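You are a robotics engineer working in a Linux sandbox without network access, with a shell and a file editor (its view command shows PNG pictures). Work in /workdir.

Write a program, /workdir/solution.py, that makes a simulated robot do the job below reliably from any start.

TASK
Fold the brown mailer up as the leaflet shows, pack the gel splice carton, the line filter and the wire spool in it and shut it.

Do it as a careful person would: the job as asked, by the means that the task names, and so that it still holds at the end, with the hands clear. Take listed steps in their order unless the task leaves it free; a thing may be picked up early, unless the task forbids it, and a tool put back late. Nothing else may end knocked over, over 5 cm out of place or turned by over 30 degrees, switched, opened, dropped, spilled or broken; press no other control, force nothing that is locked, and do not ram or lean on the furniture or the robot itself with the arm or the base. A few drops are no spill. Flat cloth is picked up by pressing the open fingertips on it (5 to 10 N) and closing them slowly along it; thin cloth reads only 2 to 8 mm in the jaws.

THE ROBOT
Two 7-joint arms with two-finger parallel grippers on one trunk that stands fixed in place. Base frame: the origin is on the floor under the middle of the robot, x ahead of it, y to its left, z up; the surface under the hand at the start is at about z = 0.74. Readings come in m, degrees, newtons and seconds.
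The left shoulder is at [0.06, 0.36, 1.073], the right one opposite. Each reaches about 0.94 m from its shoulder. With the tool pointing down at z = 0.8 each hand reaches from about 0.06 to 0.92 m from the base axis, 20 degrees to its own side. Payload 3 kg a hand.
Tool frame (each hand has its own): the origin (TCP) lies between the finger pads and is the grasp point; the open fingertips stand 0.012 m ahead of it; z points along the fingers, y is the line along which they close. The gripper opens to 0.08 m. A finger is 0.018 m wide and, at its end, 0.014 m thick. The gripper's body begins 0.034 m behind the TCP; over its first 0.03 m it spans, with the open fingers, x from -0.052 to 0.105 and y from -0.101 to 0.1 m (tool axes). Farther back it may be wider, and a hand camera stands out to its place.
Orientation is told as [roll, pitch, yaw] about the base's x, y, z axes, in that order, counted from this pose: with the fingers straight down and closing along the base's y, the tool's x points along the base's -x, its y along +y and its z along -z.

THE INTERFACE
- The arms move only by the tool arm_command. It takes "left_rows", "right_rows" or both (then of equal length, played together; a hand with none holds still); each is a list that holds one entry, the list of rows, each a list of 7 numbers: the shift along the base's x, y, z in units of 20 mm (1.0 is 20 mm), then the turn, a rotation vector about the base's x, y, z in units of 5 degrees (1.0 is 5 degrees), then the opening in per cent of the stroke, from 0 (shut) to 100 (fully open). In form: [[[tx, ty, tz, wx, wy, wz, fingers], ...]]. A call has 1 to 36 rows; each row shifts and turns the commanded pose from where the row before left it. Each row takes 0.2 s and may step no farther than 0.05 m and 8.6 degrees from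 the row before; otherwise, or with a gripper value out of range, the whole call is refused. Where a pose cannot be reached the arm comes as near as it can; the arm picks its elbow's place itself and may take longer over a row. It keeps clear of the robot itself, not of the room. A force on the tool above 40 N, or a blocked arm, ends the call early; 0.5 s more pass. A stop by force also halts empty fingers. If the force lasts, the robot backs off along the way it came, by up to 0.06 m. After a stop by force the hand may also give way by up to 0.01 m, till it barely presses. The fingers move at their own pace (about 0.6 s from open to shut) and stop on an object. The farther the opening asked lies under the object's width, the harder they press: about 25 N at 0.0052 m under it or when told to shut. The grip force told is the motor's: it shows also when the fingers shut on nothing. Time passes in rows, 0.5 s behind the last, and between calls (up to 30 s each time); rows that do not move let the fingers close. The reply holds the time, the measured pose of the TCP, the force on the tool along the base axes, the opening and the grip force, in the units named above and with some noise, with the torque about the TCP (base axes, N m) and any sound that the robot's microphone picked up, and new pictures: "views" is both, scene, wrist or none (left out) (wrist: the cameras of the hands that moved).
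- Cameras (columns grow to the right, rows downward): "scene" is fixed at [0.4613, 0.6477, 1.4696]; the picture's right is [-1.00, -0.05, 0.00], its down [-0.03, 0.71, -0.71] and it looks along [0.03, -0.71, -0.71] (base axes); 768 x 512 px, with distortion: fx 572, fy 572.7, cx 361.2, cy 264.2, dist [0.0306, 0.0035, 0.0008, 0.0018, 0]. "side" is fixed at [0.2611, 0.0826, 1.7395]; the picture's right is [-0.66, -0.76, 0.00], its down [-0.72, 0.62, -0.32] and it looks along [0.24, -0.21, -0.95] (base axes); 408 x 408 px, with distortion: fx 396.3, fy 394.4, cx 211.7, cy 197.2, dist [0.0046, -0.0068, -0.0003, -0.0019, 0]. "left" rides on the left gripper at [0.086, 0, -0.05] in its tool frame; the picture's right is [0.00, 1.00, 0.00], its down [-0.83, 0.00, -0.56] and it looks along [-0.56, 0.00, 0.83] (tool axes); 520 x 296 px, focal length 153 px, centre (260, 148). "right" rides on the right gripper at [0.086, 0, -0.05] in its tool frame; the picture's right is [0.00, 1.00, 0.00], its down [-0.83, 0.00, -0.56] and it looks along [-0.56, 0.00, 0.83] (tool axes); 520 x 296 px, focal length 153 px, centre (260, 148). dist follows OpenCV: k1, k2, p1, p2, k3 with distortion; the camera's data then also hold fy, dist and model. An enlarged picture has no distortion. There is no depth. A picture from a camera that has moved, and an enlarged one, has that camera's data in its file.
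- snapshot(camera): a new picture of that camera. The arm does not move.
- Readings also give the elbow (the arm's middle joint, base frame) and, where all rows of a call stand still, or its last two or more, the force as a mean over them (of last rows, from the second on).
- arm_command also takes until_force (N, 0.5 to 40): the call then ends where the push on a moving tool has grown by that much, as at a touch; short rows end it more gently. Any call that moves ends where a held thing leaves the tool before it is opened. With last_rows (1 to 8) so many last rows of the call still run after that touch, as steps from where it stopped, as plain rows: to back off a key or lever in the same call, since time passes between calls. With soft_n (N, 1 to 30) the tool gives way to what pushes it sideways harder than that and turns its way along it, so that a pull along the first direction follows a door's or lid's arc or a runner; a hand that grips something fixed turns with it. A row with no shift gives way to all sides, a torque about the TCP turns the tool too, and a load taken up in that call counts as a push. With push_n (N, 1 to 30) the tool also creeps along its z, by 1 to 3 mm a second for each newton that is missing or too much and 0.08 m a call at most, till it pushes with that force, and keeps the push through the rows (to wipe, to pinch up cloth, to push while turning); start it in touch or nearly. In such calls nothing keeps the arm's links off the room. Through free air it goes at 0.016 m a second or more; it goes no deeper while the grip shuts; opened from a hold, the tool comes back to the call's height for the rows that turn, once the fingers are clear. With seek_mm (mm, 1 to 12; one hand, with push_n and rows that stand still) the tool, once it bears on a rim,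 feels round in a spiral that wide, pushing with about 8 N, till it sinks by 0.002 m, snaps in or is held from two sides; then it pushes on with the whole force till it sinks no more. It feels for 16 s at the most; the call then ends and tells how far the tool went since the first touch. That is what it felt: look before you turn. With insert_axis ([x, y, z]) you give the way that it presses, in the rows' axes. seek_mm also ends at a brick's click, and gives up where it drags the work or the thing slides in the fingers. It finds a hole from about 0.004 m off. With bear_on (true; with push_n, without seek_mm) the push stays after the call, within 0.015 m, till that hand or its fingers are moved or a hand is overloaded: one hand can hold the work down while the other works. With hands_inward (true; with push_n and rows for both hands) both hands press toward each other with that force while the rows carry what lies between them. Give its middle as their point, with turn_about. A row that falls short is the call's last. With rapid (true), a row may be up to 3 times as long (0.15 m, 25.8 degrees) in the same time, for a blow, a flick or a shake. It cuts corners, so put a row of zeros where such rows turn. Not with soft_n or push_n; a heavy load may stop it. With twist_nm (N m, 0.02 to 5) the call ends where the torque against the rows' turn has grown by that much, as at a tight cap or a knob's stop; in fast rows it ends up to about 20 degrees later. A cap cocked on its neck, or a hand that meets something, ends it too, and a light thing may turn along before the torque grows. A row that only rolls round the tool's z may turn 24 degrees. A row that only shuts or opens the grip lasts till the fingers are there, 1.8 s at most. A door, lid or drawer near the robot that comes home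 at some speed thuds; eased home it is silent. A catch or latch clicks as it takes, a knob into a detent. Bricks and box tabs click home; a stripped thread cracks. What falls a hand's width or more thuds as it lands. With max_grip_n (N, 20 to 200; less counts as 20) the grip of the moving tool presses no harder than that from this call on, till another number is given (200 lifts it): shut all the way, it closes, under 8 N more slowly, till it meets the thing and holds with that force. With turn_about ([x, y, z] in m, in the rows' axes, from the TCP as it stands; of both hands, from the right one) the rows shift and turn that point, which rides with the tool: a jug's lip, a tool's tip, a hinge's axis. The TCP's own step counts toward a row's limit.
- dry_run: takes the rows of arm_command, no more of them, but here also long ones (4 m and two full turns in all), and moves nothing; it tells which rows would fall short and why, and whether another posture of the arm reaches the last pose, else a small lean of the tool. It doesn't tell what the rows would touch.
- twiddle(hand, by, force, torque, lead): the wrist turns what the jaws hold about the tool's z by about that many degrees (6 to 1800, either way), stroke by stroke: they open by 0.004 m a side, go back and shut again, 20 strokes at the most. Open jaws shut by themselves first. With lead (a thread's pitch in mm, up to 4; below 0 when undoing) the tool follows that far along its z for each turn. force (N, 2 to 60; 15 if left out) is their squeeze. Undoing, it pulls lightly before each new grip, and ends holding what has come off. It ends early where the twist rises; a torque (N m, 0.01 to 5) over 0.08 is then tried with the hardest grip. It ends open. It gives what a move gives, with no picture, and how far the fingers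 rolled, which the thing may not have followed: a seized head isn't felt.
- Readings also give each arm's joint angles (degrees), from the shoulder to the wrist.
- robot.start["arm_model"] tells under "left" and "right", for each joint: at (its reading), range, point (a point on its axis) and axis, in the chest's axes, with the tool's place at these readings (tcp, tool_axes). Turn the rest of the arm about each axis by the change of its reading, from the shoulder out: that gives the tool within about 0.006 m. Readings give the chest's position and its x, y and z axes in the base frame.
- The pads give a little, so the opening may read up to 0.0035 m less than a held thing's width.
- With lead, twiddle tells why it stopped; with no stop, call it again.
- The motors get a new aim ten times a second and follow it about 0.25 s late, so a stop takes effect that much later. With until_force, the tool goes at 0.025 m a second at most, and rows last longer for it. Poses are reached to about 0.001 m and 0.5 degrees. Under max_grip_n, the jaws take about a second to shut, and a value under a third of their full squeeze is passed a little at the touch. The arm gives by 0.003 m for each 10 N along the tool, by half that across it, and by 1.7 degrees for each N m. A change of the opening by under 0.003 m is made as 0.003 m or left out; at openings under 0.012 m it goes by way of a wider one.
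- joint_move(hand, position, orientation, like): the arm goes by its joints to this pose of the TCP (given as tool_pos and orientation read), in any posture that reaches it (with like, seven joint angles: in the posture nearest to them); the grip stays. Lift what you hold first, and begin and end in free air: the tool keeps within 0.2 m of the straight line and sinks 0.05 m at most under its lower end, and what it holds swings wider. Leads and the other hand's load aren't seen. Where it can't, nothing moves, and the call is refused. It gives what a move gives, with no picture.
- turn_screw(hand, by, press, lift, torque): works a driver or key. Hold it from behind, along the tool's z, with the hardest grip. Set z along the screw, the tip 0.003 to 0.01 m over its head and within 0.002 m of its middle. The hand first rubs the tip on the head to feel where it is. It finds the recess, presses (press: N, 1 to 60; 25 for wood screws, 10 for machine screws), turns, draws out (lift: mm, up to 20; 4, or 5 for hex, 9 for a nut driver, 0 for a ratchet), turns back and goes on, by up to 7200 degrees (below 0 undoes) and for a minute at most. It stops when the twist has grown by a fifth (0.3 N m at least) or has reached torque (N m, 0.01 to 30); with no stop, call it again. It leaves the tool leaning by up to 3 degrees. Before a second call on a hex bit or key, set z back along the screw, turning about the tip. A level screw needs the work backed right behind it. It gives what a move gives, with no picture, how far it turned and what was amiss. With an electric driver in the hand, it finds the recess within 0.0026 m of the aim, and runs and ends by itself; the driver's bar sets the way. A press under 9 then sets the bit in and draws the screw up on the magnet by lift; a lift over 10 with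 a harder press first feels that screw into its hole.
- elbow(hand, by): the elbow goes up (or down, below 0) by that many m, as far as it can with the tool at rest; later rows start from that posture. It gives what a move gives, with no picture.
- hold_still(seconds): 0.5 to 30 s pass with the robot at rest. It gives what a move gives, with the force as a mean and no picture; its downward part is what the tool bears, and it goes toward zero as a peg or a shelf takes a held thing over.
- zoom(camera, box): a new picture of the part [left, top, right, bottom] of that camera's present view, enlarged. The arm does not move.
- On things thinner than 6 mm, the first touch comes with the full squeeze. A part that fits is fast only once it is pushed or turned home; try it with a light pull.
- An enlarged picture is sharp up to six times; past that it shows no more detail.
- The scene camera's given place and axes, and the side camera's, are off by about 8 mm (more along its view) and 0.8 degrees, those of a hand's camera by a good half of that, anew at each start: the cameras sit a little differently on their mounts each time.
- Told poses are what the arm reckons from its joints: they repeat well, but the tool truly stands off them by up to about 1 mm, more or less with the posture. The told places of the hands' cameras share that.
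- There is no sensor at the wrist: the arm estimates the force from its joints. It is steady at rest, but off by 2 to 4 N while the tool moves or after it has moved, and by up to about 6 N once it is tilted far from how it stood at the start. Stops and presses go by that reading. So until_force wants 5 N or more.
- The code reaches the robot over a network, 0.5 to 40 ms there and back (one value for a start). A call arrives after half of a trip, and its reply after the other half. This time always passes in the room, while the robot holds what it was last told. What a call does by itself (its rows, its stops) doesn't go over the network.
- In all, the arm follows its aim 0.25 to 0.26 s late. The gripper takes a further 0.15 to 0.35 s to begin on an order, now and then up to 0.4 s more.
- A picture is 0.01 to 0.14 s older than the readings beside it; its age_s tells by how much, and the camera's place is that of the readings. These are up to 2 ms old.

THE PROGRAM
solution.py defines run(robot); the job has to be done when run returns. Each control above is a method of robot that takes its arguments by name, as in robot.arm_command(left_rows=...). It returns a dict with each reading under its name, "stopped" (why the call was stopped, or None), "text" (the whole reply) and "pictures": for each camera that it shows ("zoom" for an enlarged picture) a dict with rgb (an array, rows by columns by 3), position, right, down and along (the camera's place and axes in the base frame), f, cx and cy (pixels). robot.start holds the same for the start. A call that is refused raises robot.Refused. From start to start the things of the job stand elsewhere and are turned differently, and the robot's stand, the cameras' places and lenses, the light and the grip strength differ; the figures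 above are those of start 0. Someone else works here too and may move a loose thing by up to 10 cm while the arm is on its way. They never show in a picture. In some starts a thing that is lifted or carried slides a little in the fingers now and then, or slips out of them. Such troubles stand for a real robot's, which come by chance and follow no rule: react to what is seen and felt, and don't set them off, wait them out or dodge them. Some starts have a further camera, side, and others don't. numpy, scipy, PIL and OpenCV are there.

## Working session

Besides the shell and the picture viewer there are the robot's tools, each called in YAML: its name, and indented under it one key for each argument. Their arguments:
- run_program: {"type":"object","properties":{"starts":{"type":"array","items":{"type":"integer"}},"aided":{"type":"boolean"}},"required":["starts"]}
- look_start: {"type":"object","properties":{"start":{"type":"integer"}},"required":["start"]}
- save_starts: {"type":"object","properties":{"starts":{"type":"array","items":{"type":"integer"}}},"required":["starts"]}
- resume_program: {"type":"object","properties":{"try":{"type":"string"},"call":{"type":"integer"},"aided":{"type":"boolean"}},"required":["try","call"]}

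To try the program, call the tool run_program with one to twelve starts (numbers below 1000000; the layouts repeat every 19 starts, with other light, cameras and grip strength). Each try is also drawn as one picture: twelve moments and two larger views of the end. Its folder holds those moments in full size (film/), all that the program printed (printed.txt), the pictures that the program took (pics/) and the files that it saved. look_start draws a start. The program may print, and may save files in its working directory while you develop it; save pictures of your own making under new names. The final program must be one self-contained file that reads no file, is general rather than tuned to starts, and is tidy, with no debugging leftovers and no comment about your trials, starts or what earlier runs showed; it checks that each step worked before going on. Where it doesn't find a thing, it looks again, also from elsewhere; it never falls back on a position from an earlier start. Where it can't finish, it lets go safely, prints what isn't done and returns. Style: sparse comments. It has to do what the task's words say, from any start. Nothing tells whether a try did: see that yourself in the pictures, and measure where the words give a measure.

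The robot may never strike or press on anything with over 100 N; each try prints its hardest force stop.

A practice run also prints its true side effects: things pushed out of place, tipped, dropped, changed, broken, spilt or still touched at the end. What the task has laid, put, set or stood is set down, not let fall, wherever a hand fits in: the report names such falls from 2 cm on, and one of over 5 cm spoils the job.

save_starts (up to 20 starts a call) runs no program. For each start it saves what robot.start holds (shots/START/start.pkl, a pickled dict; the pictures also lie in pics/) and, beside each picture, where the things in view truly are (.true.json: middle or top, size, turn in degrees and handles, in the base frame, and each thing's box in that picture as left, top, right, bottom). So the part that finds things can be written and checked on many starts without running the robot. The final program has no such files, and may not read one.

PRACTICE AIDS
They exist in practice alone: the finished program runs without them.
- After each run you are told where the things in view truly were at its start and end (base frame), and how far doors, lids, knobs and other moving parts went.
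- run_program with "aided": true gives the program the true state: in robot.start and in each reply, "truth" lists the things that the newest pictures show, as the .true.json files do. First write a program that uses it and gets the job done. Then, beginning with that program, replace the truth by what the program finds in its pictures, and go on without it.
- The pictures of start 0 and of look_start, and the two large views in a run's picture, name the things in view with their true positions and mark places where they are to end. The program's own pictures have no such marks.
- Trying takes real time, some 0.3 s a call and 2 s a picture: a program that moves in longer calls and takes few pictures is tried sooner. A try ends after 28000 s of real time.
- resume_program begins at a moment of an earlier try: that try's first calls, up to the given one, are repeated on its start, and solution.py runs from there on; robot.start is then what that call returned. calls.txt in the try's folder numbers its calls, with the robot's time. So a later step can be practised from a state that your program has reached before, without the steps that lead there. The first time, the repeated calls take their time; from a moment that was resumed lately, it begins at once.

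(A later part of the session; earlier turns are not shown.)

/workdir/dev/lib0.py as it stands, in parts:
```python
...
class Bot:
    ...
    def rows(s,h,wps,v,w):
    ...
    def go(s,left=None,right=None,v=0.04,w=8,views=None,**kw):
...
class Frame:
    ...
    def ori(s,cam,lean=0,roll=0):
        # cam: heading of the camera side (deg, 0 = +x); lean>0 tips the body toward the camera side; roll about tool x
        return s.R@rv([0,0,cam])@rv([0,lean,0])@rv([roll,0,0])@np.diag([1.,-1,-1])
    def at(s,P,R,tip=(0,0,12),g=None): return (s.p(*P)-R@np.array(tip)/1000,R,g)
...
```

resume_program:
  try: "018_start4"
  call: 36
  aided: true

```text
start 4: the program ran to its end; ended at 118 s after 29 calls; force stops 0; side effects: mailer left inner is still touched; picture: runs/029_start4/film.png
truly, at the start (base frame, m): brown mailer middle [0.464, 0.012, 0.741], turned -88.0 degrees; gel splice carton middle [0.421, -0.313, 0.748], turned -17.0 degrees; brown mailer inside top [0.468, 0.012, 0.743], turned -88.0 degrees; line filter middle [0.62, -0.296, 0.749], turned -141.0 degrees; wire spool middle [0.692, 0.205, 0.748], turned -13.0 degrees; brown mailer left lid wing middle [0.629, 0.118, 0.741], turned to 0.0 degrees (shut 90.0, open 0.0); brown mailer left back ear middle [0.544, 0.122, 0.741], turned to 0.0 degrees (shut 90.0, open 0.0); brown mailer right inner wall middle [0.469, -0.183, 0.741], turned to -0.0 degrees (shut 90.0, open 0.0); brown mailer left inner wall middle [0.458, 0.207, 0.741], turned to -0.0 degrees (shut 90.0, open 0.0); brown mailer left wall top middle [0.459, 0.171, 0.741], turned to -0.0 degrees (shut 90.0, open 0.0); brown mailer lid middle [0.632, 0.017, 0.741], turned to -0.0 degrees (shut 90.0, open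 0.0); leaflet middle [0.918, 0.078, 0.873], turned -87.0 degrees; brown mailer left outer wall middle [0.46, 0.134, 0.741], turned to -0.0 degrees (shut 90.0, open 0.0); brown mailer tuck flap middle [0.712, 0.019, 0.741], turned to -0.0 degrees (shut 90.0, open 0.0); brown mailer right wall top middle [0.468, -0.147, 0.741], turned to -0.0 degrees (shut 90.0, open 0.0); splice tray middle [0.685, 0.475, 0.745], turned -1.0 degrees
truly, at the end (base frame, m): brown mailer middle [0.443, 0.011, 0.742], turned -88.0 degrees; gel splice carton middle [0.421, -0.313, 0.748], turned -17.0 degrees; brown mailer inside top [0.447, 0.011, 0.743], turned -88.0 degrees; line filter middle [0.62, -0.296, 0.749], turned -141.0 degrees; wire spool middle [0.692, 0.205, 0.748], turned -13.0 degrees; brown mailer left inner wall middle [0.437, 0.206, 0.741], turned to 0.9 degrees (shut 90.0, open 0.0); brown mailer left wall top middle [0.438, 0.17, 0.741], turned to -0.9 degrees (shut 90.0, open 0.0); brown mailer left outer wall middle [0.439, 0.133, 0.742], turned to -0.0 degrees (shut 90.0, open 0.0); brown mailer front wall middle [0.361, 0.009, 0.755], turned to 23.3 degrees (shut 90.0, open 0.0); brown mailer right front ear middle [0.365, -0.099, 0.754], turned to -0.0 degrees (shut 90.0, open 0.0); brown mailer left front ear middle [0.359, 0.116, 0.754], turned to -0.0 degrees (shut 90.0, open 0.0); brown mailer left back ear middle [0.523, 0.121, 0.742], turned to 0.0 degrees (shut 90.0, open 0.0); brown mailer right outer wall middle [0.446, -0.111, 0.742], turned to 0.4 degrees (shut 90.0, open 0.0); brown mailer back wall middle [0.528, 0.013, 0.742], turned to -0.1 degrees (shut 90.0, open 0.0); brown mailer right wall top middle [0.447, -0.148, 0.742], turned to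 0.0 degrees (shut 90.0, open 0.0); brown mailer right back ear middle [0.529, -0.094, 0.742], turned to 0.6 degrees (shut 90.0, open 0.0)
truly, parts that move: brown mailer left lid wing turns from 90 (shut) to 0 (open) degrees: 0 at the start, 0 to 0 on the way, 0 at the end; brown mailer left back ear turns from 90 (shut) to 0 (open) degrees: 0 at the start, 0 to 0 on the way, 0 at the end; brown mailer right inner wall turns from 90 (shut) to 0 (open) degrees: -0 at the start, -0 to -0 on the way, -0 at the end; brown mailer left inner wall turns from 90 (shut) to 0 (open) degrees: -0 at the start, -0 to 1.1 on the way, 0.9 at the end; brown mailer left wall top turns from 90 (shut) to 0 (open) degrees: -0 at the start, -1 to -0 on the way, -0.9 at the end; brown mailer lid turns from 90 (shut) to 0 (open) degrees: -0 at the start, -0 to -0 on the way, 0 at the end; brown mailer left outer wall turns from 90 (shut) to 0 (open) degrees: -0 at the start, -0 to 0.2 on the way, -0 at the end; brown mailer tuck flap turns from 90 (shut) to 0 (open) degrees: -0 at the start, -0 to -0 on the way, -0 at the end
rel [ 2.2 -0.2 -0.3] [-40.3 -66.5  54.9] 0.0317 FW=75 | box [-0.  -0.5  2. ] yaw -88.0 tilt 0
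hold [-3.2 -1.5 23.8] [-190.9    0.    14.5] 0.0801 FW=75 LIW=1 LWT=-1 | box [-0.  -0.5  2. ] yaw -88.0 tilt 0
55 [ 0.5 -0.1  0.5] [ 29.6 -71.   58. ] 0.0 FW=56 LIW=1 LWT=-1 RBE=1 | box [-0.  -0.5  2. ] yaw -88.0 tilt 0
  rest [ 1.3 -0.9  1. ] [ 30.3 -45.6  66.1] 0.0 FW=61 LIW=1 LWT=-1 RBE=1 | box [-0.  -0.5  2. ] yaw -88.0 tilt 0
35 [0.1 0.1 0.7] [ 29.5 -84.8  45.1] 0.0 FW=36 LIW=1 LWT=-1 | box [-0.  -0.5  2. ] yaw -88.0 tilt 0
  rest [ 1.6 -1.7  0.7] [ 29.9 -45.8  65.9] 0.0 FW=56 LIW=1 LWT=-1 | box [-0.  -0.5  2. ] yaw -88.0 tilt 0
15 [0.2 1.3 3.3] [ 29.9 -92.6  29.8] 0.0 FW=16 LIW=1 LWT=-1 | box [-0.  -0.5  2. ] yaw -88.0 tilt 0
  rest [ 0.6 -2.1  0.3] [ 30.1 -44.9  65.8] 0.0 FW=37 LIW=1 LWT=-1 | box [-0.  -0.5  2. ] yaw -88.0 tilt 0
2 [ 1.4 -1.2  2.8] [ 29.7 -94.6  18.1] 0.0 FW=3 LIW=1 LWT=-1 | box [-0.  -0.5  2. ] yaw -88.0 tilt 0
  rest [ 1.3 -1.5  0.6] [ 29.8 -38.5  66.2] 0.0 FW=23 LIW=1 LWT=-1 | box [-0.  -0.5  2. ] yaw -88.0 tilt 0
```

```bash
cd /workdir; cat > dev/e14.py <<'E'
def main(robot):
    b=Bot(robot); F=Frame([0,0],-90)
    b.go(right=[F.at((30,300,150),F.ori(-90,0),g=0)])
    def dry(wps):
        keep=b.cmd['right']; rows=b.rows('right',wps,1,90); b.cmd['right']=keep
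        return robot.dry_run(right_rows=[rows])
    r=dry([F.at((30,215,60),F.ori(-90,25)),F.at((30,150,-12),F.ori(-90,25))]); print({k:v for k,v in r.items() if k!='pictures'})
    for cam,lean,roll in((-90,0,0),(-90,15,0),(-90,25,0),(0,0,15),(0,0,25),(0,0,-15)):
      for z in(-12,-5,20):
        ok=[]
        for x in(180,195,210,225,240):
            r=dry([F.at((30,x,80),F.ori(cam,lean,roll)),F.at((30,x,z),F.ori(cam,lean,roll))])
            ok.append('short' not in r['text'] or 'no row' in r['text'].lower())
        print(cam,lean,roll,z,ok)
    print(r['text'])
    b.go(right=[F.at((30,230,120),F.ori(90,-0),g=100)] if 0 else [F.at((30,260,100),F.ori(-90,0),g=100)],views='both')
E
cat dev/lib0.py dev/e14.py > solution.py
```

```text
(no output)
```

run_program:
  starts: [1]
  aided: true

```text
start 1: the program ran to its end; ended at 5 s after 93 calls; force stops 0; side effects: none; picture: runs/030_start1/film.png
truly, at the start (base frame, m): brown mailer middle [0.363, 0.025, 0.741], turned -101.0 degrees; gel splice carton middle [0.444, -0.267, 0.748], turned 155.0 degrees; brown mailer inside top [0.367, 0.024, 0.743], turned -101.0 degrees; line filter middle [0.573, -0.212, 0.749], turned 142.0 degrees; wire spool middle [0.49, 0.294, 0.748], turned -80.0 degrees; brown mailer left lid wing middle [0.547, 0.093, 0.741], turned to 0.0 degrees (shut 90.0, open 0.0); brown mailer left back ear middle [0.466, 0.115, 0.741], turned to 0.0 degrees (shut 90.0, open 0.0); brown mailer right lid wing middle [0.509, -0.107, 0.741], turned to 0.0 degrees (shut 90.0, open 0.0); brown mailer left inner wall middle [0.4, 0.216, 0.741], turned to -0.0 degrees (shut 90.0, open 0.0); brown mailer left wall top middle [0.393, 0.181, 0.741], turned to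 -0.0 degrees (shut 90.0, open 0.0); brown mailer left outer wall middle [0.386, 0.145, 0.741], turned to -0.0 degrees (shut 90.0, open 0.0); brown mailer lid middle [0.529, -0.007, 0.741], turned to -0.0 degrees (shut 90.0, open 0.0); brown mailer right back ear middle [0.425, -0.097, 0.741], turned to 0.0 degrees (shut 90.0, open 0.0); brown mailer back wall middle [0.447, 0.009, 0.741], turned to -0.0 degrees (shut 90.0, open 0.0); brown mailer tuck flap middle [0.607, -0.022, 0.741], turned to -0.0 degrees (shut 90.0, open 0.0); brown mailer right inner wall middle [0.326, -0.166, 0.741], turned to -0.0 degrees (shut 90.0, open 0.0)
truly, at the end (base frame, m): brown mailer middle [0.363, 0.025, 0.741], turned -101.0 degrees; gel splice carton middle [0.444, -0.267, 0.748], turned 155.0 degrees; brown mailer inside top [0.367, 0.024, 0.743], turned -101.0 degrees; line filter middle [0.573, -0.212, 0.749], turned 142.0 degrees; wire spool middle [0.49, 0.294, 0.748], turned -80.0 degrees; brown mailer right front ear middle [0.261, -0.065, 0.741], turned to -0.0 degrees (shut 90.0, open 0.0); brown mailer front wall middle [0.28, 0.041, 0.741], turned to 0.0 degrees (shut 90.0, open 0.0); brown mailer right outer wall middle [0.34, -0.095, 0.741], turned to -0.0 degrees (shut 90.0, open 0.0); brown mailer right wall top middle [0.333, -0.131, 0.741], turned to -0.0 degrees (shut 90.0, open 0.0); brown mailer right inner wall middle [0.326, -0.166, 0.741], turned to -0.0 degrees (shut 90.0, open 0.0); brown mailer right back ear middle [0.425, -0.097, 0.741], turned to 0.0 degrees (shut 90.0, open 0.0); brown mailer left front ear middle [0.302, 0.146, 0.741], turned to -0.0 degrees (shut 90.0, open 0.0); brown mailer back wall middle [0.447, 0.009, 0.741], turned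 to -0.0 degrees (shut 90.0, open 0.0); brown mailer left outer wall middle [0.386, 0.145, 0.741], turned to -0.0 degrees (shut 90.0, open 0.0); brown mailer left lid wing middle [0.547, 0.093, 0.741], turned to 0.0 degrees (shut 90.0, open 0.0); brown mailer left back ear middle [0.466, 0.115, 0.741], turned to 0.0 degrees (shut 90.0, open 0.0)
truly, parts that move: brown mailer left lid wing turns from 90 (shut) to 0 (open) degrees: 0 at the start, 0 to 0 on the way, 0 at the end; brown mailer left back ear turns from 90 (shut) to 0 (open) degrees: 0 at the start, 0 to 0 on the way, 0 at the end; brown mailer right lid wing turns from 90 (shut) to 0 (open) degrees: 0 at the start, 0 to 0 on the way, 0 at the end; brown mailer left inner wall turns from 90 (shut) to 0 (open) degrees: -0 at the start, -0 to -0 on the way, -0 at the end; brown mailer left wall top turns from 90 (shut) to 0 (open) degrees: -0 at the start, -0 to -0 on the way, -0 at the end; brown mailer left outer wall turns from 90 (shut) to 0 (open) degrees: -0 at the start, -0 to -0 on the way, -0 at the end; brown mailer lid turns from 90 (shut) to 0 (open) degrees: -0 at the start, -0 to -0 on the way, -0 at the end; brown mailer right back ear turns from 90 (shut) to 0 (open) degrees: 0 at the start, 0 to 0 on the way, 0 at the end
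e': 'brown mailer right wall top', 'centre': [0.333, -0.131, 0.741], 'moves': 'turns', 'axis': [-0.98, 0.19, 0.0], 'pivot': [0.334, -0.128, 0.741], 'now': -0.0, 'shut_open': [90.0, 0.0]}, {'name': 'brown mailer right inner wall', 'centre': [0.326, -0.166, 0.741], 'handles': [[0.321, -0.191, 0.741]], 'moves': 'turns', 'axis': [-0.98, 0.19, 0.0], 'pivot': [0.332, -0.134, 0.741], 'now': -0.0, 'shut_open': [90.0, 0.0]}, {'name': 'brown mailer right back ear', 'centre': [0.425, -0.097, 0.741], 'handles': [[0.418, -0.112, 0.741]], 'moves': 'turns', 'axis': [-0.98, 0.19, 0.0], 'pivot': [0.431, -0.075, 0.741], 'now': 0.0, 'shut_open': [90.0, 0.0]}, {'name': 'brown mailer back wall', 'centre': [0.447, 0.009, 0.741], 'moves': 'turns', 'axis': [-0.19, -0.98, 0.0], 'pivot': [0.414, 0.015, 0.741], 'now': -0.0, 'shut_open': [90.0, 0.0]}, {'name': 'brown mailer left front ear', 'centre': [0.302, 0.146, 0.741], 'handles': [[0.308, 0.162, 0.741]], 'moves': 'turns', 'axis': [0.98, -0.19, 0.0], 'pivot': [0.295, 0.124, 0.741], 'now': -0.0, 'shut_open': [90.0, 0.0]}, {'name': 'brown mailer left lid wing', 'centre': [0.547, 0.093, 0.741], 'handles': [[0.561, 0.116, 0.741]], 'moves': 'turns', 'axis': [0.98, -0.19, 0.0], 'pivot': [0.542, 0.069, 0.741], 'now': 0.0, 'shut_open': [90.0, 0.0]}, {'name': 'brown mailer left outer wall', 'centre': [0.386, 0.145, 0.741], 'moves': 'turns', 'axis': [0.98, -0.19, 0.0], 'pivot': [0.38, 0.111, 0.741], 'now': -0.0, 'shut_open': [90.0, 0.0]}, {'name': 'brown mailer left back ear', 'centre': [0.466, 0.115, 0.741], 'handles': [[0.465, 0.132, 0.741]], 'moves': 'turns', 'axis': [0.98, -0.19, 0.0], 'pivot': [0.463, 0.092, 0.741], 'now': 0.0, 'shut_open': [90.0, 0.0]}]}
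-90 0 0 -12 [True, True, True, True, True]
-90 0 0 -5 [True, True, True, True, True]
-90 0 0 20 [True, True, True, True, True]
-90 15 0 -12 [True, True, True, True, True]
-90 15 0 -5 [True, True, True, True, True]
-90 15 0 20 [True, True, True, True, True]
-90 25 0 -12 [True, True, True, True, True]
-90 25 0 -5 [True, True, True, True, True]
-90 25 0 20 [True, True, True, True, True]
0 0 15 -12 [False, True, True, True, True]
0 0 15 -5 [True, True, True, True, True]
0 0 15 20 [True, True, True, True, True]
0 0 25 -12 [False, False, False, False, False]
0 0 25 -5 [False, False, False, False, False]
0 0 25 20 [True, True, True, True, True]
0 0 -15 -12 [True, True, True, True, True]
0 0 -15 -5 [True, True, True, True, True]
0 0 -15 20 [True, True, True, True, True]
every row is in reach
```

```bash
cd /workdir; ls runs/030*/pics; cat dev/sheet.py; cat dev/topview.py | head -30; python3 - <<'E'
import cv2,glob,numpy as np
f=sorted(glob.glob('runs/030*/pics/*.png'))
a=cv2.imread([x for x in f if 'scene' in x][-1]); b=cv2.imread([x for x in f if 'right' in x][-1])
b=cv2.resize(b,(768,437)); cv2.imwrite('out/s.png',np.vstack([a,b]))
E
```

```text
000_left.json
000_left.png
000_right.json
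000_right.png
000_scene.json
000_scene.png
000_side.json
000_side.png
093_right.json
093_right.png
093_scene.json
093_scene.png
import sys,glob,cv2,numpy as np,os
# sheet.py run-number [pattern] [cols] [width] [first] [last]
a=sys.argv[1:]+[None]*6
d=sorted(glob.glob('/workdir/runs/*'))[-1] if a[0] in(None,'-') else glob.glob(f'/workdir/runs/{int(a[0]):03d}_*')[0]
pat=a[1] or 'zoom'; cols=int(a[2] or 3); W=int(a[3] or 480)
f=sorted(glob.glob(f'{d}/pics/*{pat}*.png')) if pat!='film' else sorted(glob.glob(f'{d}/film/*.png'))
f=f[int(a[4] or 0):int(a[5]) if a[5] else None]
I=[]
for x in f:
    im=cv2.imread(x); H=W*2//3; s=min(W/im.shape[1],H/im.shape[0]); im=cv2.resize(im,None,fx=s,fy=s,interpolation=cv2.INTER_AREA)
    c=np.zeros((H,W,3),'u1'); c[:im.shape[0],:im.shape[1]]=im[:H,:W]
    cv2.putText(c,os.path.basename(x)[:-4],(3,14),0,0.5,(0,255,255),1); I.append(c)
while len(I)%cols: I.append(I[0]*0)
cv2.imwrite('/workdir/out/s.png',np.vstack([np.hstack(I[i:i+cols]) for i in range(0,len(I),cols)])); print(d,len(f))
import pickle,numpy as np,cv2,sys
def project(c,P):
    d=P-np.array(c['position']); z=d@c['along']; x=d@c['right']/z; y=d@c['down']/z
    if c.get('dist') is not None:
        k1,k2,p1,p2,k3=c['dist']; r=x*x+y*y; g=1+k1*r+k2*r*r+k3*r**3
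        x,y=x*g+2*p1*x*y+p2*(r+2*x*x),y*g+p1*(r+2*y*y)+2*p2*x*y
    return c['cx']+c['f']*x-.5,c['cy']+c.get('fy',c['f'])*y-.5,z
I=[]
for i in range(19):
    s=pickle.load(open(f'shots/{i}/start.pkl','rb')); c=s['pictures']['scene']
    Y,X=np.meshgrid(np.arange(0.6,-0.6,-0.004),np.arange(1.0,0.0,-0.004))
    u,v,z=project(c,np.dstack([X,Y,X*0+0.74]))
    im=cv2.remap(c['rgb'],u.astype('f4'),v.astype('f4'),1)[...,::-1].copy()
    for x in(0.1,0.2,0.3,0.4): cv2.line(im,(0,int((1-x)/0.004)),(300,int((1-x)/0.004)),(0,0,255),1)
    cv2.putText(im,str(i),(3,16),0,0.6,(0,255,255),2); I.append(im)
I.append(I[0]*0)
cv2.imwrite('out/s.png',np.vstack([np.hstack(I[i:i+5]) for i in range(0,20,5)]))
```

View /workdir/out/s.png

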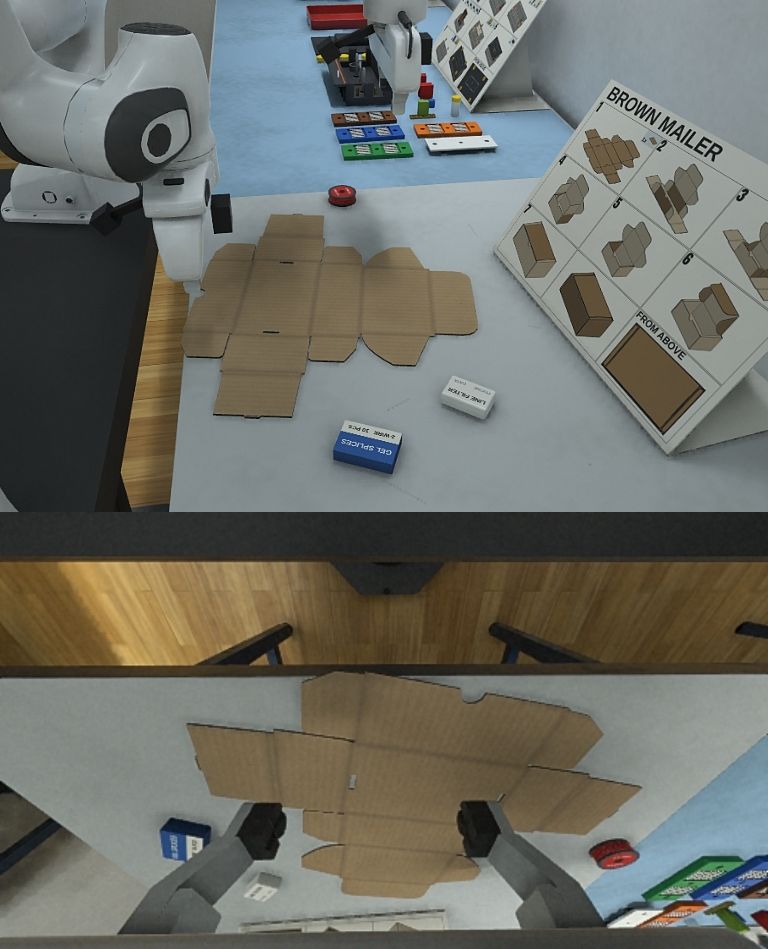

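```bash
cd /workdir; mkdir -p src; cat > src/a_core.py <<'E'
"""Folds the brown mailer, packs the three parts and shuts it.

Lengths are mm and angles degrees. The mailer's frame has its origin on the table under the
middle of the base, y toward the lid, x to the right and z up.
"""
from collections import namedtuple

import cv2
import numpy as np
from scipy.optimize import least_squares
from scipy.spatial.transform import Rotation

X, Y, Z = np.eye(3)
DOWN = np.diag([-1.0, 1.0, -1.0])
HANDS = ('left', 'right')
SIDE = {'left': -1, 'right': 1}
OTHER = {'left': 'right', 'right': 'left'}
TABLE = 740.0

Pose = namedtuple('Pose', 'p R gap', defaults=(None, None, None))
STILL = Pose()


class Trouble(Exception):
    """A step did not work."""


def sin(a):
    return np.sin(np.radians(a))


def cos(a):
    return np.cos(np.radians(a))


def unit(v):
    return np.asarray(v, float) / np.linalg.norm(v)


def turn(rotvec):
    return Rotation.from_rotvec(np.radians(rotvec)).as_matrix()


def rotvec(R):
    return Rotation.from_matrix(R).as_rotvec(degrees=True)


def wrap(a, period=360):
    return (a + period / 2) % period - period / 2


def steps(a, b, step):
    """Values from a (left out) to b, at most step apart."""
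    return np.linspace(a, b, max(1, int(np.ceil(abs(b - a) / step))) + 1)[1:]


def blend(a, b, angle):
    return a * cos(angle) + b * sin(angle)


class Frame:
    """A frame on the table; a mirrored one lets the left hand do what is written for the right."""

    def __init__(self, origin, axes):
        self.origin, self.axes = np.asarray(origin, float), axes

    @classmethod
    def on_table(cls, x, y, yaw):
        return cls((x, y, TABLE), turn(yaw * Z))

    def side(self, hand):
        return Frame(self.origin, self.axes * [SIDE[hand], 1, 1])

    def turned(self, pivot, by):
        R = turn(by)
        return Frame(self.point(pivot - R @ pivot), self.axes @ R)

    def point(self, p):
        return self.origin + np.asarray(p, float) @ self.axes.T

    def local(self, p):
        return (np.asarray(p, float) - self.origin) @ self.axes

    def pose(self, tcp, up, camera, gap=None):
        """up points from the fingertips to the wrist, camera toward the hand camera's side."""
        z = -unit(self.axes @ up)
        x = self.axes @ camera
        x = unit(x - z * (x @ z))
        return Pose(self.point(tcp), np.c_[x, np.cross(z, x), z], gap)

    def tips(self, at, up, camera, gap=None):
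        return self.pose(np.asarray(at, float) + 12 * unit(up), up, camera, gap)


def backed(pose, by, gap=None):
    """The pose drawn back along the fingers."""
    return Pose(pose.p - by * pose.R[:, 2], pose.R, pose.gap if gap is None else gap)


def shifted(pose, by, gap=None):
    return Pose(pose.p + by, pose.R, pose.gap if gap is None else gap)


class Arms:
    MID_YAW = {'left': -63, 'right': 55}

    def __init__(self, robot):
        self.robot, self.last = robot, robot.start
        self.aim = {h: self.measured(h)._replace(gap=min(80, self.width(h))) for h in HANDS}
        self.clicks = 0

    def measured(self, hand):
        R = Rotation.from_euler('xyz', self.last[hand + '_orientation'], degrees=True).as_matrix()
        return Pose(1000 * np.array(self.last[hand + '_tool_pos']), R @ DOWN)

    def width(self, hand):
        return 1000 * self.last[hand + '_width']

    def force(self, hand):
        return np.array(self.last[hand + '_contact_force'])

    def note(self, reply):
        self.last = reply
        self.clicks += 'click' in reply['text']

    def resync(self, hand):
        """After a stop or a press the aim is where the tool stands, less the arm's give."""
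        p, R, _ = self.measured(hand)
        f, z = self.force(hand), R[:, 2]
        self.aim[hand] = Pose(p - 0.15 * (f + z * (z @ f)), R, self.aim[hand].gap)

    def plan(self, paths, step, swing):
        """Rows that take each hand through its poses, the hands keeping time with each other."""
        aim = dict(self.aim)
        rows = {h: [] for h in paths}
        for i in range(max(map(len, paths.values()))):
            legs = {}
            for h, path in paths.items():
                goal = path[i] if i < len(path) else STILL
                goal = Pose(*(old if new is None else new for old, new in zip(aim[h], goal)))
                legs[h] = goal.p - aim[h].p, rotvec(goal.R @ aim[h].R.T), np.clip(goal.gap / 0.8, 0, 100)
                aim[h] = goal
            size = max(max(np.linalg.norm(d) / step, np.linalg.norm(r) / swing) for d, r, _ in legs.values())
            n = max(1, int(np.ceil(size - 1e-6)))
            for h, (d, r, gap) in legs.items():
                rows[h] += [[float(v) for v in (*d / n / 20, *r / n / 5, gap)]] * n
        return rows, aim

    def move(self, paths, step=40, swing=8, **options):
        """Plays the paths; tells whether they ran to their end."""
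        rows, self.aim = self.plan(paths, step, swing)
        count = len(rows[next(iter(rows))])
        for i in range(0, count, 36):
            self.note(self.robot.arm_command(**{h + '_rows': [r[i:i + 36]] for h, r in rows.items()}, **options))
            short, stopped = 'out of reach' in self.last['text'], self.last['stopped']
            if short or stopped or 'push_n' in options:
                for h in rows:
                    self.resync(h)
                if short:
                    raise Trouble('a pose is out of reach: ' + [l for l in self.last['text'].split('\n') if 'out of reach' in l][0][:200])
                if stopped and ('limit' in stopped or 'block' in stopped):
                    raise Trouble('a hand ran into something: ' + stopped[:80])
                return not stopped
        return True

    def go(self, hand, *path, **options):
        return self.move({hand: path}, **options)

    def grip(self, hand, gap):
        self.go(hand, Pose(gap=gap), STILL, STILL)

    def press(self, hand, force, rows=8):
        self.go(hand, *[STILL] * rows, push_n=force, bear_on=True)

    def wait(self, seconds):
        self.note(self.robot.hold_still(seconds=seconds))

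    def yaw_and_lean(self, hand, R):
        up = -R[:, 2]
        axis = np.cross(Z, up)
        lean = axis / max(np.linalg.norm(axis), 1e-9) * np.degrees(np.arccos(np.clip(up[2], -1, 1)))
        flat = turn(-lean) @ R @ DOWN
        yaw = np.degrees(np.arctan2(flat[1, 0], flat[0, 0]))
        return self.MID_YAW[hand] + wrap(yaw - self.MID_YAW[hand]), lean

    def arc(self, hand, start, goal):
        """A straight way along which the wrist turns the way round that its joints allow."""
        (a, u), (b, v) = self.yaw_and_lean(hand, start.R), self.yaw_and_lean(hand, goal.R)
        shares = steps(0, 1, 1 / max(1, abs(b - a) / 23, np.linalg.norm(v - u) / 23))
        return [Pose(start.p + t * (goal.p - start.p), turn(u + t * (v - u)) @ turn((a + t * (b - a)) * Z) @ DOWN, goal.gap)
                for t in shares]

    def travel(self, goals):
        """Moves through free air; goals holds a list of poses for each hand."""
        paths = {}
        for h, poses in goals.items():
            paths[h] = [q for a, b in zip([self.aim[h], *poses], poses) for q in self.arc(h, a, b)]
        self.move(paths, step=48, swing=8.4)
E
cat > src/c_fold.py <<'E'


def front_wall(angle):
    """Directions up along the front wall and toward its inner face."""
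    return blend(-Y, Z, angle), blend(Z, Y, angle)


def back_wall(angle):
    return blend(Y, Z, angle), blend(Z, -Y, angle)


FRONT_HINGE = np.array([0, -51.5, 1.5])
BACK_HINGE = np.array([0, 51.5, 1.5])
SIDE_HINGE = np.array([88.3, 0, 1.5])


class Folder:
    def rest(self, hand, gap=None):
        x, y = self.box.origin[:2]
        return Frame.on_table(x, y, -90).side(hand).pose((300, -20, 230), Z, unit(X - Y), gap)

    def withdraw(self, hand, by=60):
        """Draws the hand back along its fingers and takes it to its own side."""
        out = backed(self.arms.aim[hand], by)
        self.arms.go(hand, out, step=25)
        rest = self.rest(hand)
        self.arms.travel({hand: [Pose((out.p + rest.p) / 2 * [1, 1, 0] + rest.p * Z, out.R), rest]})

    def raise_front_wall(self):
        arms, box = self.arms, self.box
        hold = box.tips((-45, 22, 11), blend(Z, Y, 26), Y, 24)

        def finger(y, z, lean):
            up, camera = blend(Z, -Y, lean), blend(-Y, -Z, lean)
            return box.tips(np.array([55, y, z]) + 9 * camera, up, camera, 0)

        def behind(angle, r=57, lean=30):
            along, inward = front_wall(angle)
            return finger(*(FRONT_HINGE + r * along - 1.5 * inward)[1:], lean)

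        arms.travel({'left': [shifted(hold, [0, 120, 150]), shifted(hold, 60 * Z)], 'right': [finger(-140, 100, 15)]})
        arms.move({'left': [hold], 'right': [finger(-132, 20, 15)]}, step=15)
        arms.press('left', 26)
        arms.go('right', finger(-130, -14, 15), finger(-118, -14, 15), step=8)
        arms.go('right', finger(-114.5, -7, 15), finger(-113, 0, 16), behind(10, 61, 20), behind(20, 59, 25), step=4)
        self.show('scooped', 'right')
        arms.go('right', *[behind(a) for a in steps(20, 130, 8)], *[behind(a) for a in steps(130, 144, 3)])
        arms.wait(6)
        self.show('over', 'right')
        arms.go('right', *[behind(a) for a in steps(144, 70, 8)])
        self.show('released', 'right')
        arms.go('left', backed(arms.aim['left'], 40), step=15)
        self.withdraw('right', 40)

    def on_front_wall(self, box, hand, angle, x=50, lean=30, gap=None):
        along, _ = front_wall(angle)
        return box.side(hand).pose(FRONT_HINGE + x * X + 58 * along, blend(along, X, lean), X, gap)

    def take_front_wall(self, hand, **where):
        grasp = self.on_front_wall(self.box, hand, 82, gap=36, **where)
        self.arms.travel({hand: [shifted(backed(grasp, 50), 70 * Z), backed(grasp, 50)]})
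        self.arms.go(hand, grasp, step=15)
        self.arms.grip(hand, 0)
        self.show('front held', hand)

    def tilted(self, hand, angle):
        """The mailer's frame with that hand's side lifted."""
        s = SIDE[hand]
        return self.box.turned(np.array([-s * 88.3, 0, 0]), -s * angle * Y)

    def fold_back_ear(self, hand):
        arms, holder = self.arms, OTHER[hand]

        def hold(tilt):
            return self.on_front_wall(self.tilted(hand, tilt), holder, 88)

        def finger(x, z, lean, tilt=0):
            up, camera = blend(Z, X, lean), blend(X, -Z, lean)
            edge = self.box.side(hand).local(self.tilted(hand, tilt).side(hand).point((x, 86, z)))
            return self.box.side(hand).tips(edge + 9 * camera, up, camera, 0)

        def behind(angle, reach, lean, tilt=0):
            return finger(85 + reach * cos(angle) + 1.5 * sin(angle), 1.5 + reach * sin(angle) - 1.5 * cos(angle), lean, tilt)

        arms.travel({hand: [finger(150, 130, 20)]})
        arms.go(holder, hold(0), *[hold(t) for t in steps(0, 11, 3)], step=6, swing=3)
        self.show('tilted', holder)
        arms.go(hand, finger(146, 20, 20, 11), finger(146, -16, 20, 11), finger(133, -16, 20, 11), step=12)
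        arms.move({hand: [finger(128, -8, 20, 9), finger(125, 0, 20, 7), behind(12, 39, 20, 5), behind(24, 37, 20, 2), behind(36, 36, 20)],
                   holder: [hold(t) for t in (9, 7, 5, 2, 0)]}, step=5)
        self.show('ear lifted', hand)
        arms.go(hand, *[behind(a, 36, max(0, 20 - (a - 36) / 4)) for a in steps(36, 160, 8)])
        arms.wait(5)
        self.show('ear over', hand)
        arms.go(hand, *[behind(a, 36, 0) for a in steps(160, 70, 12)])
        arms.go(hand, backed(arms.aim[hand], 60))
        self.show('ear free', hand)

    def fold_front_ear(self, hand):
        arms, wall = self.arms, 83
        along, inward = front_wall(wall)

        def behind(angle, r=42):
            ear, face = blend(X, inward, angle), blend(-inward, X, angle)
            clear = 1.5 + 9 * abs(face @ X) + 14 * abs(face @ inward)
            return self.box.side(hand).tips(FRONT_HINGE + 85 * X + r * along + 32 * ear + clear * face, along, X, 0)

        arms.go(OTHER[hand], self.on_front_wall(self.box, OTHER[hand], wall), step=4)
        arms.travel({hand: [behind(-20, 110)]})
        arms.go(hand, behind(-20), step=20)
        arms.go(hand, *[behind(a) for a in steps(-20, 170, 10)])
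        arms.wait(5)
        self.show('ear over', hand)
        arms.go(hand, *[behind(a) for a in steps(170, 70, 14)], behind(70, 110))
        self.show('ear free', hand)

    def let_go(self, hand, gap=36):
        self.arms.grip(hand, gap)
        self.withdraw(hand, 50)
E
cat > dev/aid.py <<'E'


np.set_printoptions(precision=1, suppress=True, linewidth=170)
def things(r): return {t['name'].replace('brown mailer ', ''): t for t in r.get('truth') or []}
def short(n): return ''.join(w[0] for w in n.split()).upper() if ' ' in n else n
class Dev(Folder):
    def __init__(s, robot):
        s.robot = robot; s.arms = Arms(robot); s.T = {}
        for h in HANDS:
            if s.arms.width(h) < 12: s.arms.aim[h] = s.arms.aim[h]._replace(gap=0)
        s.cams = robot.start.get('pictures') or {}
    def truth(s, at=(0, 40, 60), size=480):
        if 'scene' not in s.cams: s.cams = s.robot.snapshot(camera='scene')['pictures']
        c = s.cams['scene']; d = (s.box.point(at) if hasattr(s, 'box') else np.array([450, 0, 780])) / 1000 - c['position']; z = d @ c['along']
        a = min(384, c['f'] * size / 1000 / z / 2); b = a * 2 / 3
        u = np.clip(c['cx'] + c['f'] * (d @ c['right']) / z, a, 768 - a); v = np.clip(c['cy'] + c['f'] * (d @ c['down']) / z, b, 512 - b)
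        s.T = things(s.robot.zoom(camera='scene', box=[int(u - a), int(v - b), int(u + a), int(v + b)])); return s.T
    def locate(s):
        m = s.truth()['brown mailer']; s.box = Frame.on_table(m['centre'][0] * 1000, m['centre'][1] * 1000, m['yaw'])
    def show(s, tag, hand='right', **k):
        T = s.truth(**k); m = T.get('brown mailer'); a = s.arms
        print(f"{tag:10s} t{a.last['time_s']:.0f} {hand[0]} F{a.force(hand) @ s.box.axes} P{s.box.local(a.measured(hand).p)} w{a.width(hand):.1f} c{a.clicks}",
              ' '.join(f"{short(n)}={t['now']:.0f}" for n, t in sorted(T.items()) if 'now' in t and abs(t['now']) > 1.5),
              f"| {s.box.local(np.array(m['centre']) * 1000)} y{m['yaw']:.0f} t{m['tilt']}" if m else '')
    def mark(s, name): s.arms.wait(0.5); print('##', name, 't', s.arms.last['time_s'], s.arms.last['left_joint angles'], s.arms.last['right_joint angles'])
def run(robot):
    import traceback
    try: main(Dev(robot))
    except Trouble as e: print('TROUBLE', e, [f'{f.name}:{f.lineno}' for f in traceback.extract_tb(e.__traceback__)][1:-1])
E
cat > dev/mk <<'E'
#!/bin/bash
cd /workdir; cat src/a_core.py src/c_fold.py dev/aid.py dev/main.py > solution.py; python3 -m py_compile solution.py
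E
chmod +x dev/mk
cat > dev/main.py <<'E'
def main(j):
    a=j.arms; j.locate(); b=j.box
    hold=b.tips((0,20,11),Z,-Y,80)
    a.travel({'left':[shifted(hold,100*Z)],'right':[j.rest('right')]}); a.go('left',hold,step=15); a.press('left',10)
    a.go('left',shifted(a.aim['left'],-24*b.axes[:,1]),step=4); a.go('left',backed(a.aim['left'],100))
    j.locate(); j.mark('placed')
    j.raise_front_wall(); j.locate(); j.mark('front up')
    j.take_front_wall('left'); j.locate()
    j.fold_back_ear('right'); j.fold_front_ear('right'); j.withdraw('right',20); j.let_go('left'); j.locate(); j.mark('right ears')
    j.take_front_wall('right'); j.locate()
    j.fold_back_ear('left'); j.fold_front_ear('left'); j.withdraw('left',20); j.mark('left ears')
    for t in (15,25,32):
        a.go('right',j.on_front_wall(j.tilted('left',t),'right',85,lean=30),step=6,swing=3); j.show(f'tilt{t}')
E
dev/mk
```

```text
(no output)
```

run_program:
  starts: [4]
  aided: true

```text
start 4: the program ran to its end; ended at 155 s after 90 calls; force stops 0; side effects: mailer front is still touched; picture: runs/031_start4/film.png
truly, at the start (base frame, m): brown mailer middle [0.464, 0.012, 0.741], turned -88.0 degrees; gel splice carton middle [0.421, -0.313, 0.748], turned -17.0 degrees; brown mailer inside top [0.468, 0.012, 0.743], turned -88.0 degrees; line filter middle [0.62, -0.296, 0.749], turned -141.0 degrees; wire spool middle [0.692, 0.205, 0.748], turned -13.0 degrees; brown mailer left lid wing middle [0.629, 0.118, 0.741], turned to 0.0 degrees (shut 90.0, open 0.0); brown mailer left back ear middle [0.544, 0.122, 0.741], turned to 0.0 degrees (shut 90.0, open 0.0); brown mailer right inner wall middle [0.469, -0.183, 0.741], turned to -0.0 degrees (shut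 90.0, open 0.0); brown mailer left inner wall middle [0.458, 0.207, 0.741], turned to -0.0 degrees (shut 90.0, open 0.0); brown mailer left wall top middle [0.459, 0.171, 0.741], turned to -0.0 degrees (shut 90.0, open 0.0); brown mailer lid middle [0.632, 0.017, 0.741], turned to -0.0 degrees (shut 90.0, open 0.0); leaflet middle [0.918, 0.078, 0.873], turned -87.0 degrees; brown mailer left outer wall middle [0.46, 0.134, 0.741], turned to -0.0 degrees (shut 90.0, open 0.0); brown mailer tuck flap middle [0.712, 0.019, 0.741], turned to -0.0 degrees (shut 90.0, open 0.0); brown mailer right wall top middle [0.468, -0.147, 0.741], turned to -0.0 degrees (shut 90.0, open 0.0); splice tray middle [0.685, 0.475, 0.745], turned -1.0 degrees
truly, at the end (base frame, m): brown mailer middle [0.449, -0.009, 0.794], turned -87.0 degrees; gel splice carton middle [0.421, -0.313, 0.748], turned -17.0 degrees; brown mailer inside top [0.452, -0.01, 0.796], turned -87.0 degrees; line filter middle [0.62, -0.296, 0.749], turned -141.0 degrees; wire spool middle [0.692, 0.205, 0.748], turned -13.0 degrees; brown mailer right front ear middle [0.422, -0.096, 0.774], turned to 94.5 degrees (shut 90.0, open 0.0); brown mailer front wall middle [0.395, -0.027, 0.817], turned to 91.5 degrees (shut 90.0, open 0.0); brown mailer right outer wall middle [0.453, -0.118, 0.747], turned to 30.9 degrees (shut 90.0, open 0.0); brown mailer right wall top middle [0.453, -0.155, 0.747], turned to 0.6 degrees (shut 90.0, open 0.0); brown mailer left front ear middle [0.414, 0.043, 0.86], turned to 101.1 degrees (shut 90.0, open 0.0); brown mailer right inner wall middle [0.452, -0.191, 0.747], turned to 0.4 degrees (shut 90.0, open 0.0); brown mailer right back ear middle [0.536, -0.104, 0.751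], turned to 14.1 degrees (shut 90.0, open 0.0); brown mailer back wall middle [0.533, -0.01, 0.803], turned to -0.1 degrees (shut 90.0, open 0.0); brown mailer left inner wall middle [0.439, 0.155, 0.898], turned to 0.1 degrees (shut 90.0, open 0.0); brown mailer left outer wall middle [0.443, 0.094, 0.859], turned to 0.2 degrees (shut 90.0, open 0.0); brown mailer left back ear middle [0.526, 0.048, 0.865], turned to 95.9 degrees (shut 90.0, open 0.0)
truly, parts that move: brown mailer left lid wing turns from 90 (shut) to 0 (open) degrees: 0 at the start, 0 to 1.3 on the way, 1.3 at the end; brown mailer left back ear turns from 90 (shut) to 0 (open) degrees: 0 at the start, 0 to 164.2 on the way, 95.9 at the end; brown mailer right inner wall turns from 90 (shut) to 0 (open) degrees: -0 at the start, -0 to 0.4 on the way, 0.4 at the end; brown mailer left inner wall turns from 90 (shut) to 0 (open) degrees: -0 at the start, -0 to 0.1 on the way, 0.1 at the end; brown mailer left wall top turns from 90 (shut) to 0 (open) degrees: -0 at the start, -0 to 2.9 on the way, 1.1 at the end; brown mailer lid turns from 90 (shut) to 0 (open) degrees: -0 at the start, -0 to 0.3 on the way, 0 at the end; brown mailer left outer wall turns from 90 (shut) to 0 (open) degrees: -0 at the start, -0 to 3 on the way, 0.2 at the end; brown mailer tuck flap turns from 90 (shut) to 0 (open) degrees: -0 at the start, -0 to -0 on the way, -0 at the end
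  27.2] w0.0 c0 FW=19 | [0.1 2.  1. ] y-87 t0
over       t37 r F[-0.5 -5.2  6.3] P[ 55.6 -21.   44.4] w0.0 c0 FW=140 LFE=-10 RFE=-10 | [1.1 2.  1. ] y-87 t0
released   t40 r F[-0.4 -0.5  0.9] P[ 56.5 -85.5  60.7] w0.0 c0 FW=82 | [1.1 2.  1. ] y-87 t0
## front up t 48.0 [0.0, 39.6, 32.0, 114.7, -8.2, 53.4, -142.0] [133.4, 37.7, -120.7, 154.6, 40.5, 54.4, -64.5]
front held t54 l F[ 1.2 -0.3  0.6] P[-50.3 -63.2  54.7] w2.9 c0 FW=82 | [-0.2 -3.   1. ] y-87 t0
tilted     t58 l F[2.5 0.6 3.5] P[-62.1 -56.4  62.5] w2.9 c0 FW=88 LOW=3 LWT=3 | [-7.1 -1.6 14. ] y-87 t6
ear lifted t63 r F[ 0.9 -1.7 -1.4] P[128.9  86.9  30.1] w0.0 c0 FW=88 | [-2.1 -1.9  2. ] y-87 t1
ear over   t72 r F[ 1.1 -0.2  1.3] P[62.1 86.8 27.5] w0.0 c0 FW=88 | [-2.1 -1.9  2. ] y-87 t0
ear free   t75 r F[ 0.1  0.3 -0.4] P[108.8  86.7 107.5] w0.0 c0 FW=88 | [-2.1 -1.9  2. ] y-87 t0
ear over   t90 r F[ 0.7  0.7 -0.3] P[ 58.  -35.   58.4] w0.0 c0 FW=83 RFE=162 | [-1.2 -2.9  2. ] y-87 t0
ear free   t94 r F[ 1.3 -0.1 -0.6] P[110.2 -39.9 126.7] w0.0 c0 FW=83 RFE=95 | [-1.2 -2.9  2. ] y-87 t0
## right ears t 103.3 [-47.2, -38.1, 58.1, 156.6, 41.4, 53.1, -68.2] [74.9, -46.9, -65.9, 153.3, -49.3, 61.6, 2.2]
front held t110 r F[ 1.1 -1.2 -0.2] P[ 51.8 -59.1  59. ] w2.9 c0 FW=82 RFE=95 | [ 1.  -0.1  2. ] y-87 t0
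tilted     t114 r F[ 0.5 -0.5 -1. ] P[ 64.2 -52.7  66.6] w2.9 c0 FW=90 RBE=5 RFE=95 ROW=10 | [ 3.   0.8 20. ] y-87 t11
ear lifted t119 l F[-2.   0.2  0.7] P[-129.7   82.7   26.3] w0.0 c0 FW=88 LBE=36 RFE=95 | [2.  0.9 2. ] y-88 t0
ear over   t128 l F[-0.4 -0.9  1.6] P[-61.7  82.8  23.7] w0.0 c0 FW=88 LBE=164 RFE=95 | [2.  0.9 2. ] y-87 t0
ear free   t131 l F[ 0.3 -0.6  0.7] P[-109.3   82.6  103.2] w0.0 c0 FW=88 LBE=96 RFE=95 | [ 1.  -0.1  2. ] y-87 t0
ear over   t144 l F[-1.4  3.4  4.5] P[-58.  -38.1  54.6] w0.0 c0 FW=83 LBE=96 LFE=172 RFE=95 | [-0.1 -1.   2. ] y-86 t0
ear free   t147 l F[ 0.6 -0.  -1.1] P[-111.   -45.1  121. ] w0.0 c0 FW=83 LBE=96 LFE=101 RFE=95 | [0.1 1.  2. ] y-87 t0
## left ears t 151.0 [-7.4, -23.5, 16.3, 159.5, 10.2, 43.0, -44.8] [140.5, -55.5, -123.2, 140.7, -109.9, 14.0, 14.4]
tilt15     t153 r F[ 1.1 -3.1 -0.2] P[ 69.2 -55.7  68.2] w2.9 c0 FW=87 LBE=96 LFE=101 RBE=7 RFE=95 ROW=14 | [ 5.   0.7 27. ] y-87 t15
tilt25     t154 r F[ 0.2 -1.8  0.9] P[ 81.  -55.9  70.8] w2.9 c0 FW=90 LBE=96 LFE=101 RBE=11 RFE=95 ROW=24 | [12.   0.4 43. ] y-87 t25
tilt32     t155 r F[ 0.2 -2.9  0.1] P[ 89.6 -55.6  71.4] w2.9 c0 FW=92 LBE=96 LFE=101 RBE=14 RFE=94 ROW=31 | [18.1  1.1 54. ] y-87 t32
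```

```bash
cd /workdir; python3 - <<'E'
import re
s=open('src/a_core.py').read()
s=s.replace("        self.clicks = 0\n","        self.clicks = 0\n        self.unsure = set()\n")
s=s.replace("""        self.aim[hand] = Pose(p - 0.15 * (f + z * (z @ f)), R, self.aim[hand].gap)
""","""        self.aim[hand] = Pose(p - 0.15 * (f + z * (z @ f)), R, self.aim[hand].gap)
        self.unsure.add(hand)
""")
s=s.replace("""        paths = {}
        for h, poses in goals.items():
""","""        unsure = self.unsure & set(goals)
        if unsure:
            self.wait(0.5)
            self.aim.update({h: self.measured(h)._replace(gap=self.aim[h].gap) for h in unsure})
            self.unsure -= unsure
        paths = {}
        for h, poses in goals.items():
""")
open('src/a_core.py','w').write(s)
s=open('src/c_fold.py').read()
s=s.replace("steps(36, 160, 8)","steps(36, 154, 8)").replace("steps(160, 70, 12)","steps(154, 70, 12)").replace("steps(-20, 170, 10)","steps(-20, 162, 10)").replace("steps(170, 70, 14)","steps(162, 70, 14)")
s+='''
    def on_lid_corner(self, box, hand, wall, lid=0, gap=None):
        along = back_wall(wall + lid)[0]
        corner = BACK_HINGE + 66.9 * back_wall(wall)[0] + 89 * along + 72 * X
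        return box.side(hand).pose(corner, blend(along, X, 55), X, gap)

    def raise_back_wall(self):
        arms = self.arms

        def front(tilt):
            return self.on_front_wall(self.tilted('left', tilt), 'right', 86, lean=0)

        def lid(tilt, wall, gap=None):
            return self.on_lid_corner(self.tilted('left', tilt), 'left', wall, -4 * wall / 89, gap)

        grasp = lid(35, 0, 80)
        arms.travel({'left': [shifted(backed(grasp, 50), 60 * Z)]})
        arms.go('right', *[front(t) for t in steps(0, 35, 4)], step=8, swing=4)
        arms.go('left', backed(grasp, 50), step=25)
        self.show('tilted', 'left')
        arms.go('left', grasp, step=15)
        arms.grip('left', 0)
        self.show('lid held', 'left')
        way = [(35 * (1 - t), 46 * t) for t in steps(0, 1, 0.1)] + [(0, w) for w in steps(46, 89, 4)]
        arms.move({'right': [front(t) for t, w in way[:10]], 'left': [lid(t, w) for t, w in way[:10]]}, step=12, swing=5)
        self.show('half', 'left')
        arms.move({'right': [front(t) for t, w in way[10:]], 'left': [lid(t, w) for t, w in way[10:]]}, step=12, swing=5)
        self.show('up', 'left')
        arms.go('left', shifted(arms.aim['left'], -5 * Z), step=1, until_force=8)
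        self.show('pressed', 'left')

    def roll_side(self, hand):
        arms, box = self.arms, self.box.side(hand)

        def tips(x, z, roll, gap=0):
            return box.tips((x, -5, z), blend(Z, X, roll), -Y, gap)

        def astride(outer, inner, roll, reach, gap):
            """One finger bears on the inner wall, reach from its hinge; the angles are from the table."""
            hinge = SIDE_HINGE + 66.9 * blend(X, Z, outer) + 6.9 * blend(X, Z, (outer + inner) / 2)
            across, face = blend(X, -Z, roll), blend(X, Z, inner - 90)
            pad = hinge + reach * blend(X, Z, inner) + 1.5 * face + 14 * across * (across @ face > 0)
            if gap is None:
                outside = blend(X, Z, outer - 90)
                gap = (outside @ (SIDE_HINGE - pad) + 1.5) / (outside @ across)
            return tips(*(pad + gap / 2 * across)[::2], roll, gap)

        arms.travel({hand: [tips(262, 110, 20)]})
        arms.go(hand, tips(258, 14, 20), step=20)
        self.show('down', hand)
        arms.go(hand, tips(236, 14, 20), tips(232, 26, 22), tips(226, 38, 24), step=8)
        self.show('under', hand)
        arms.go(hand, tips(210, 60, 26), astride(25, 75, 30, 54, 0), step=12)
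        for state in ((45, 100, 40, 54, 40), (53, 120, 45, 54, 70), (60, 140, 52, 54, None), (70, 160, 50, 52, None),
                      (80, 178, 44, 50, None), (86, 195, 35, 48, None), (88, 212, 26, 45, None), (90, 230, 18, 42, None),
                      (90, 250, 10, 40, None), (90, 262, 4, 38, None)):
            arms.go(hand, astride(*state), STILL, STILL, step=10, swing=4)
            if state[1] in (100, 160, 195, 230, 262):
                self.show(str(state[:2]), hand)
        while not arms.go(hand, tips(84.5, 28, 0, 9.5), *[STILL] * 5, step=10):
            pass
        self.show('squeezed', hand)
        arms.go(hand, *[STILL] * 8, push_n=28)
        self.show('pushed', hand)
        arms.grip(hand, 32)
        arms.go(hand, tips(84.5, 100, 0, 32), step=20)
        self.show('free', hand)
'''
open('src/c_fold.py','w').write(s)
E
cat > dev/main.py <<'E'
def main(j):
    a=j.arms; j.locate(); b=j.box
    hold=b.tips((0,20,11),Z,-Y,80)
    a.travel({'left':[shifted(hold,100*Z)],'right':[j.rest('right')]}); a.go('left',hold,step=15); a.press('left',10)
    a.go('left',shifted(a.aim['left'],-24*b.axes[:,1]),step=4); a.go('left',backed(a.aim['left'],100))
    j.locate(); j.mark('placed')
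    j.raise_front_wall(); j.locate(); j.mark('front up')
    j.take_front_wall('left'); j.locate()
    j.fold_back_ear('right'); j.fold_front_ear('right'); j.withdraw('right',20); j.let_go('left'); j.locate(); j.mark('right ears')
    j.take_front_wall('right'); j.locate()
    j.fold_back_ear('left'); j.fold_front_ear('left'); j.withdraw('left',20); j.mark('left ears')
    a.grip('right',30); a.go('right',j.on_front_wall(j.box,'right',83,lean=0),step=10); a.grip('right',0); j.locate()
    j.raise_back_wall(); j.let_go('right'); j.locate(); j.mark('back up')
    j.roll_side('right'); j.mark('right rolled')
E
dev/mk
```

```text
(no output)
```

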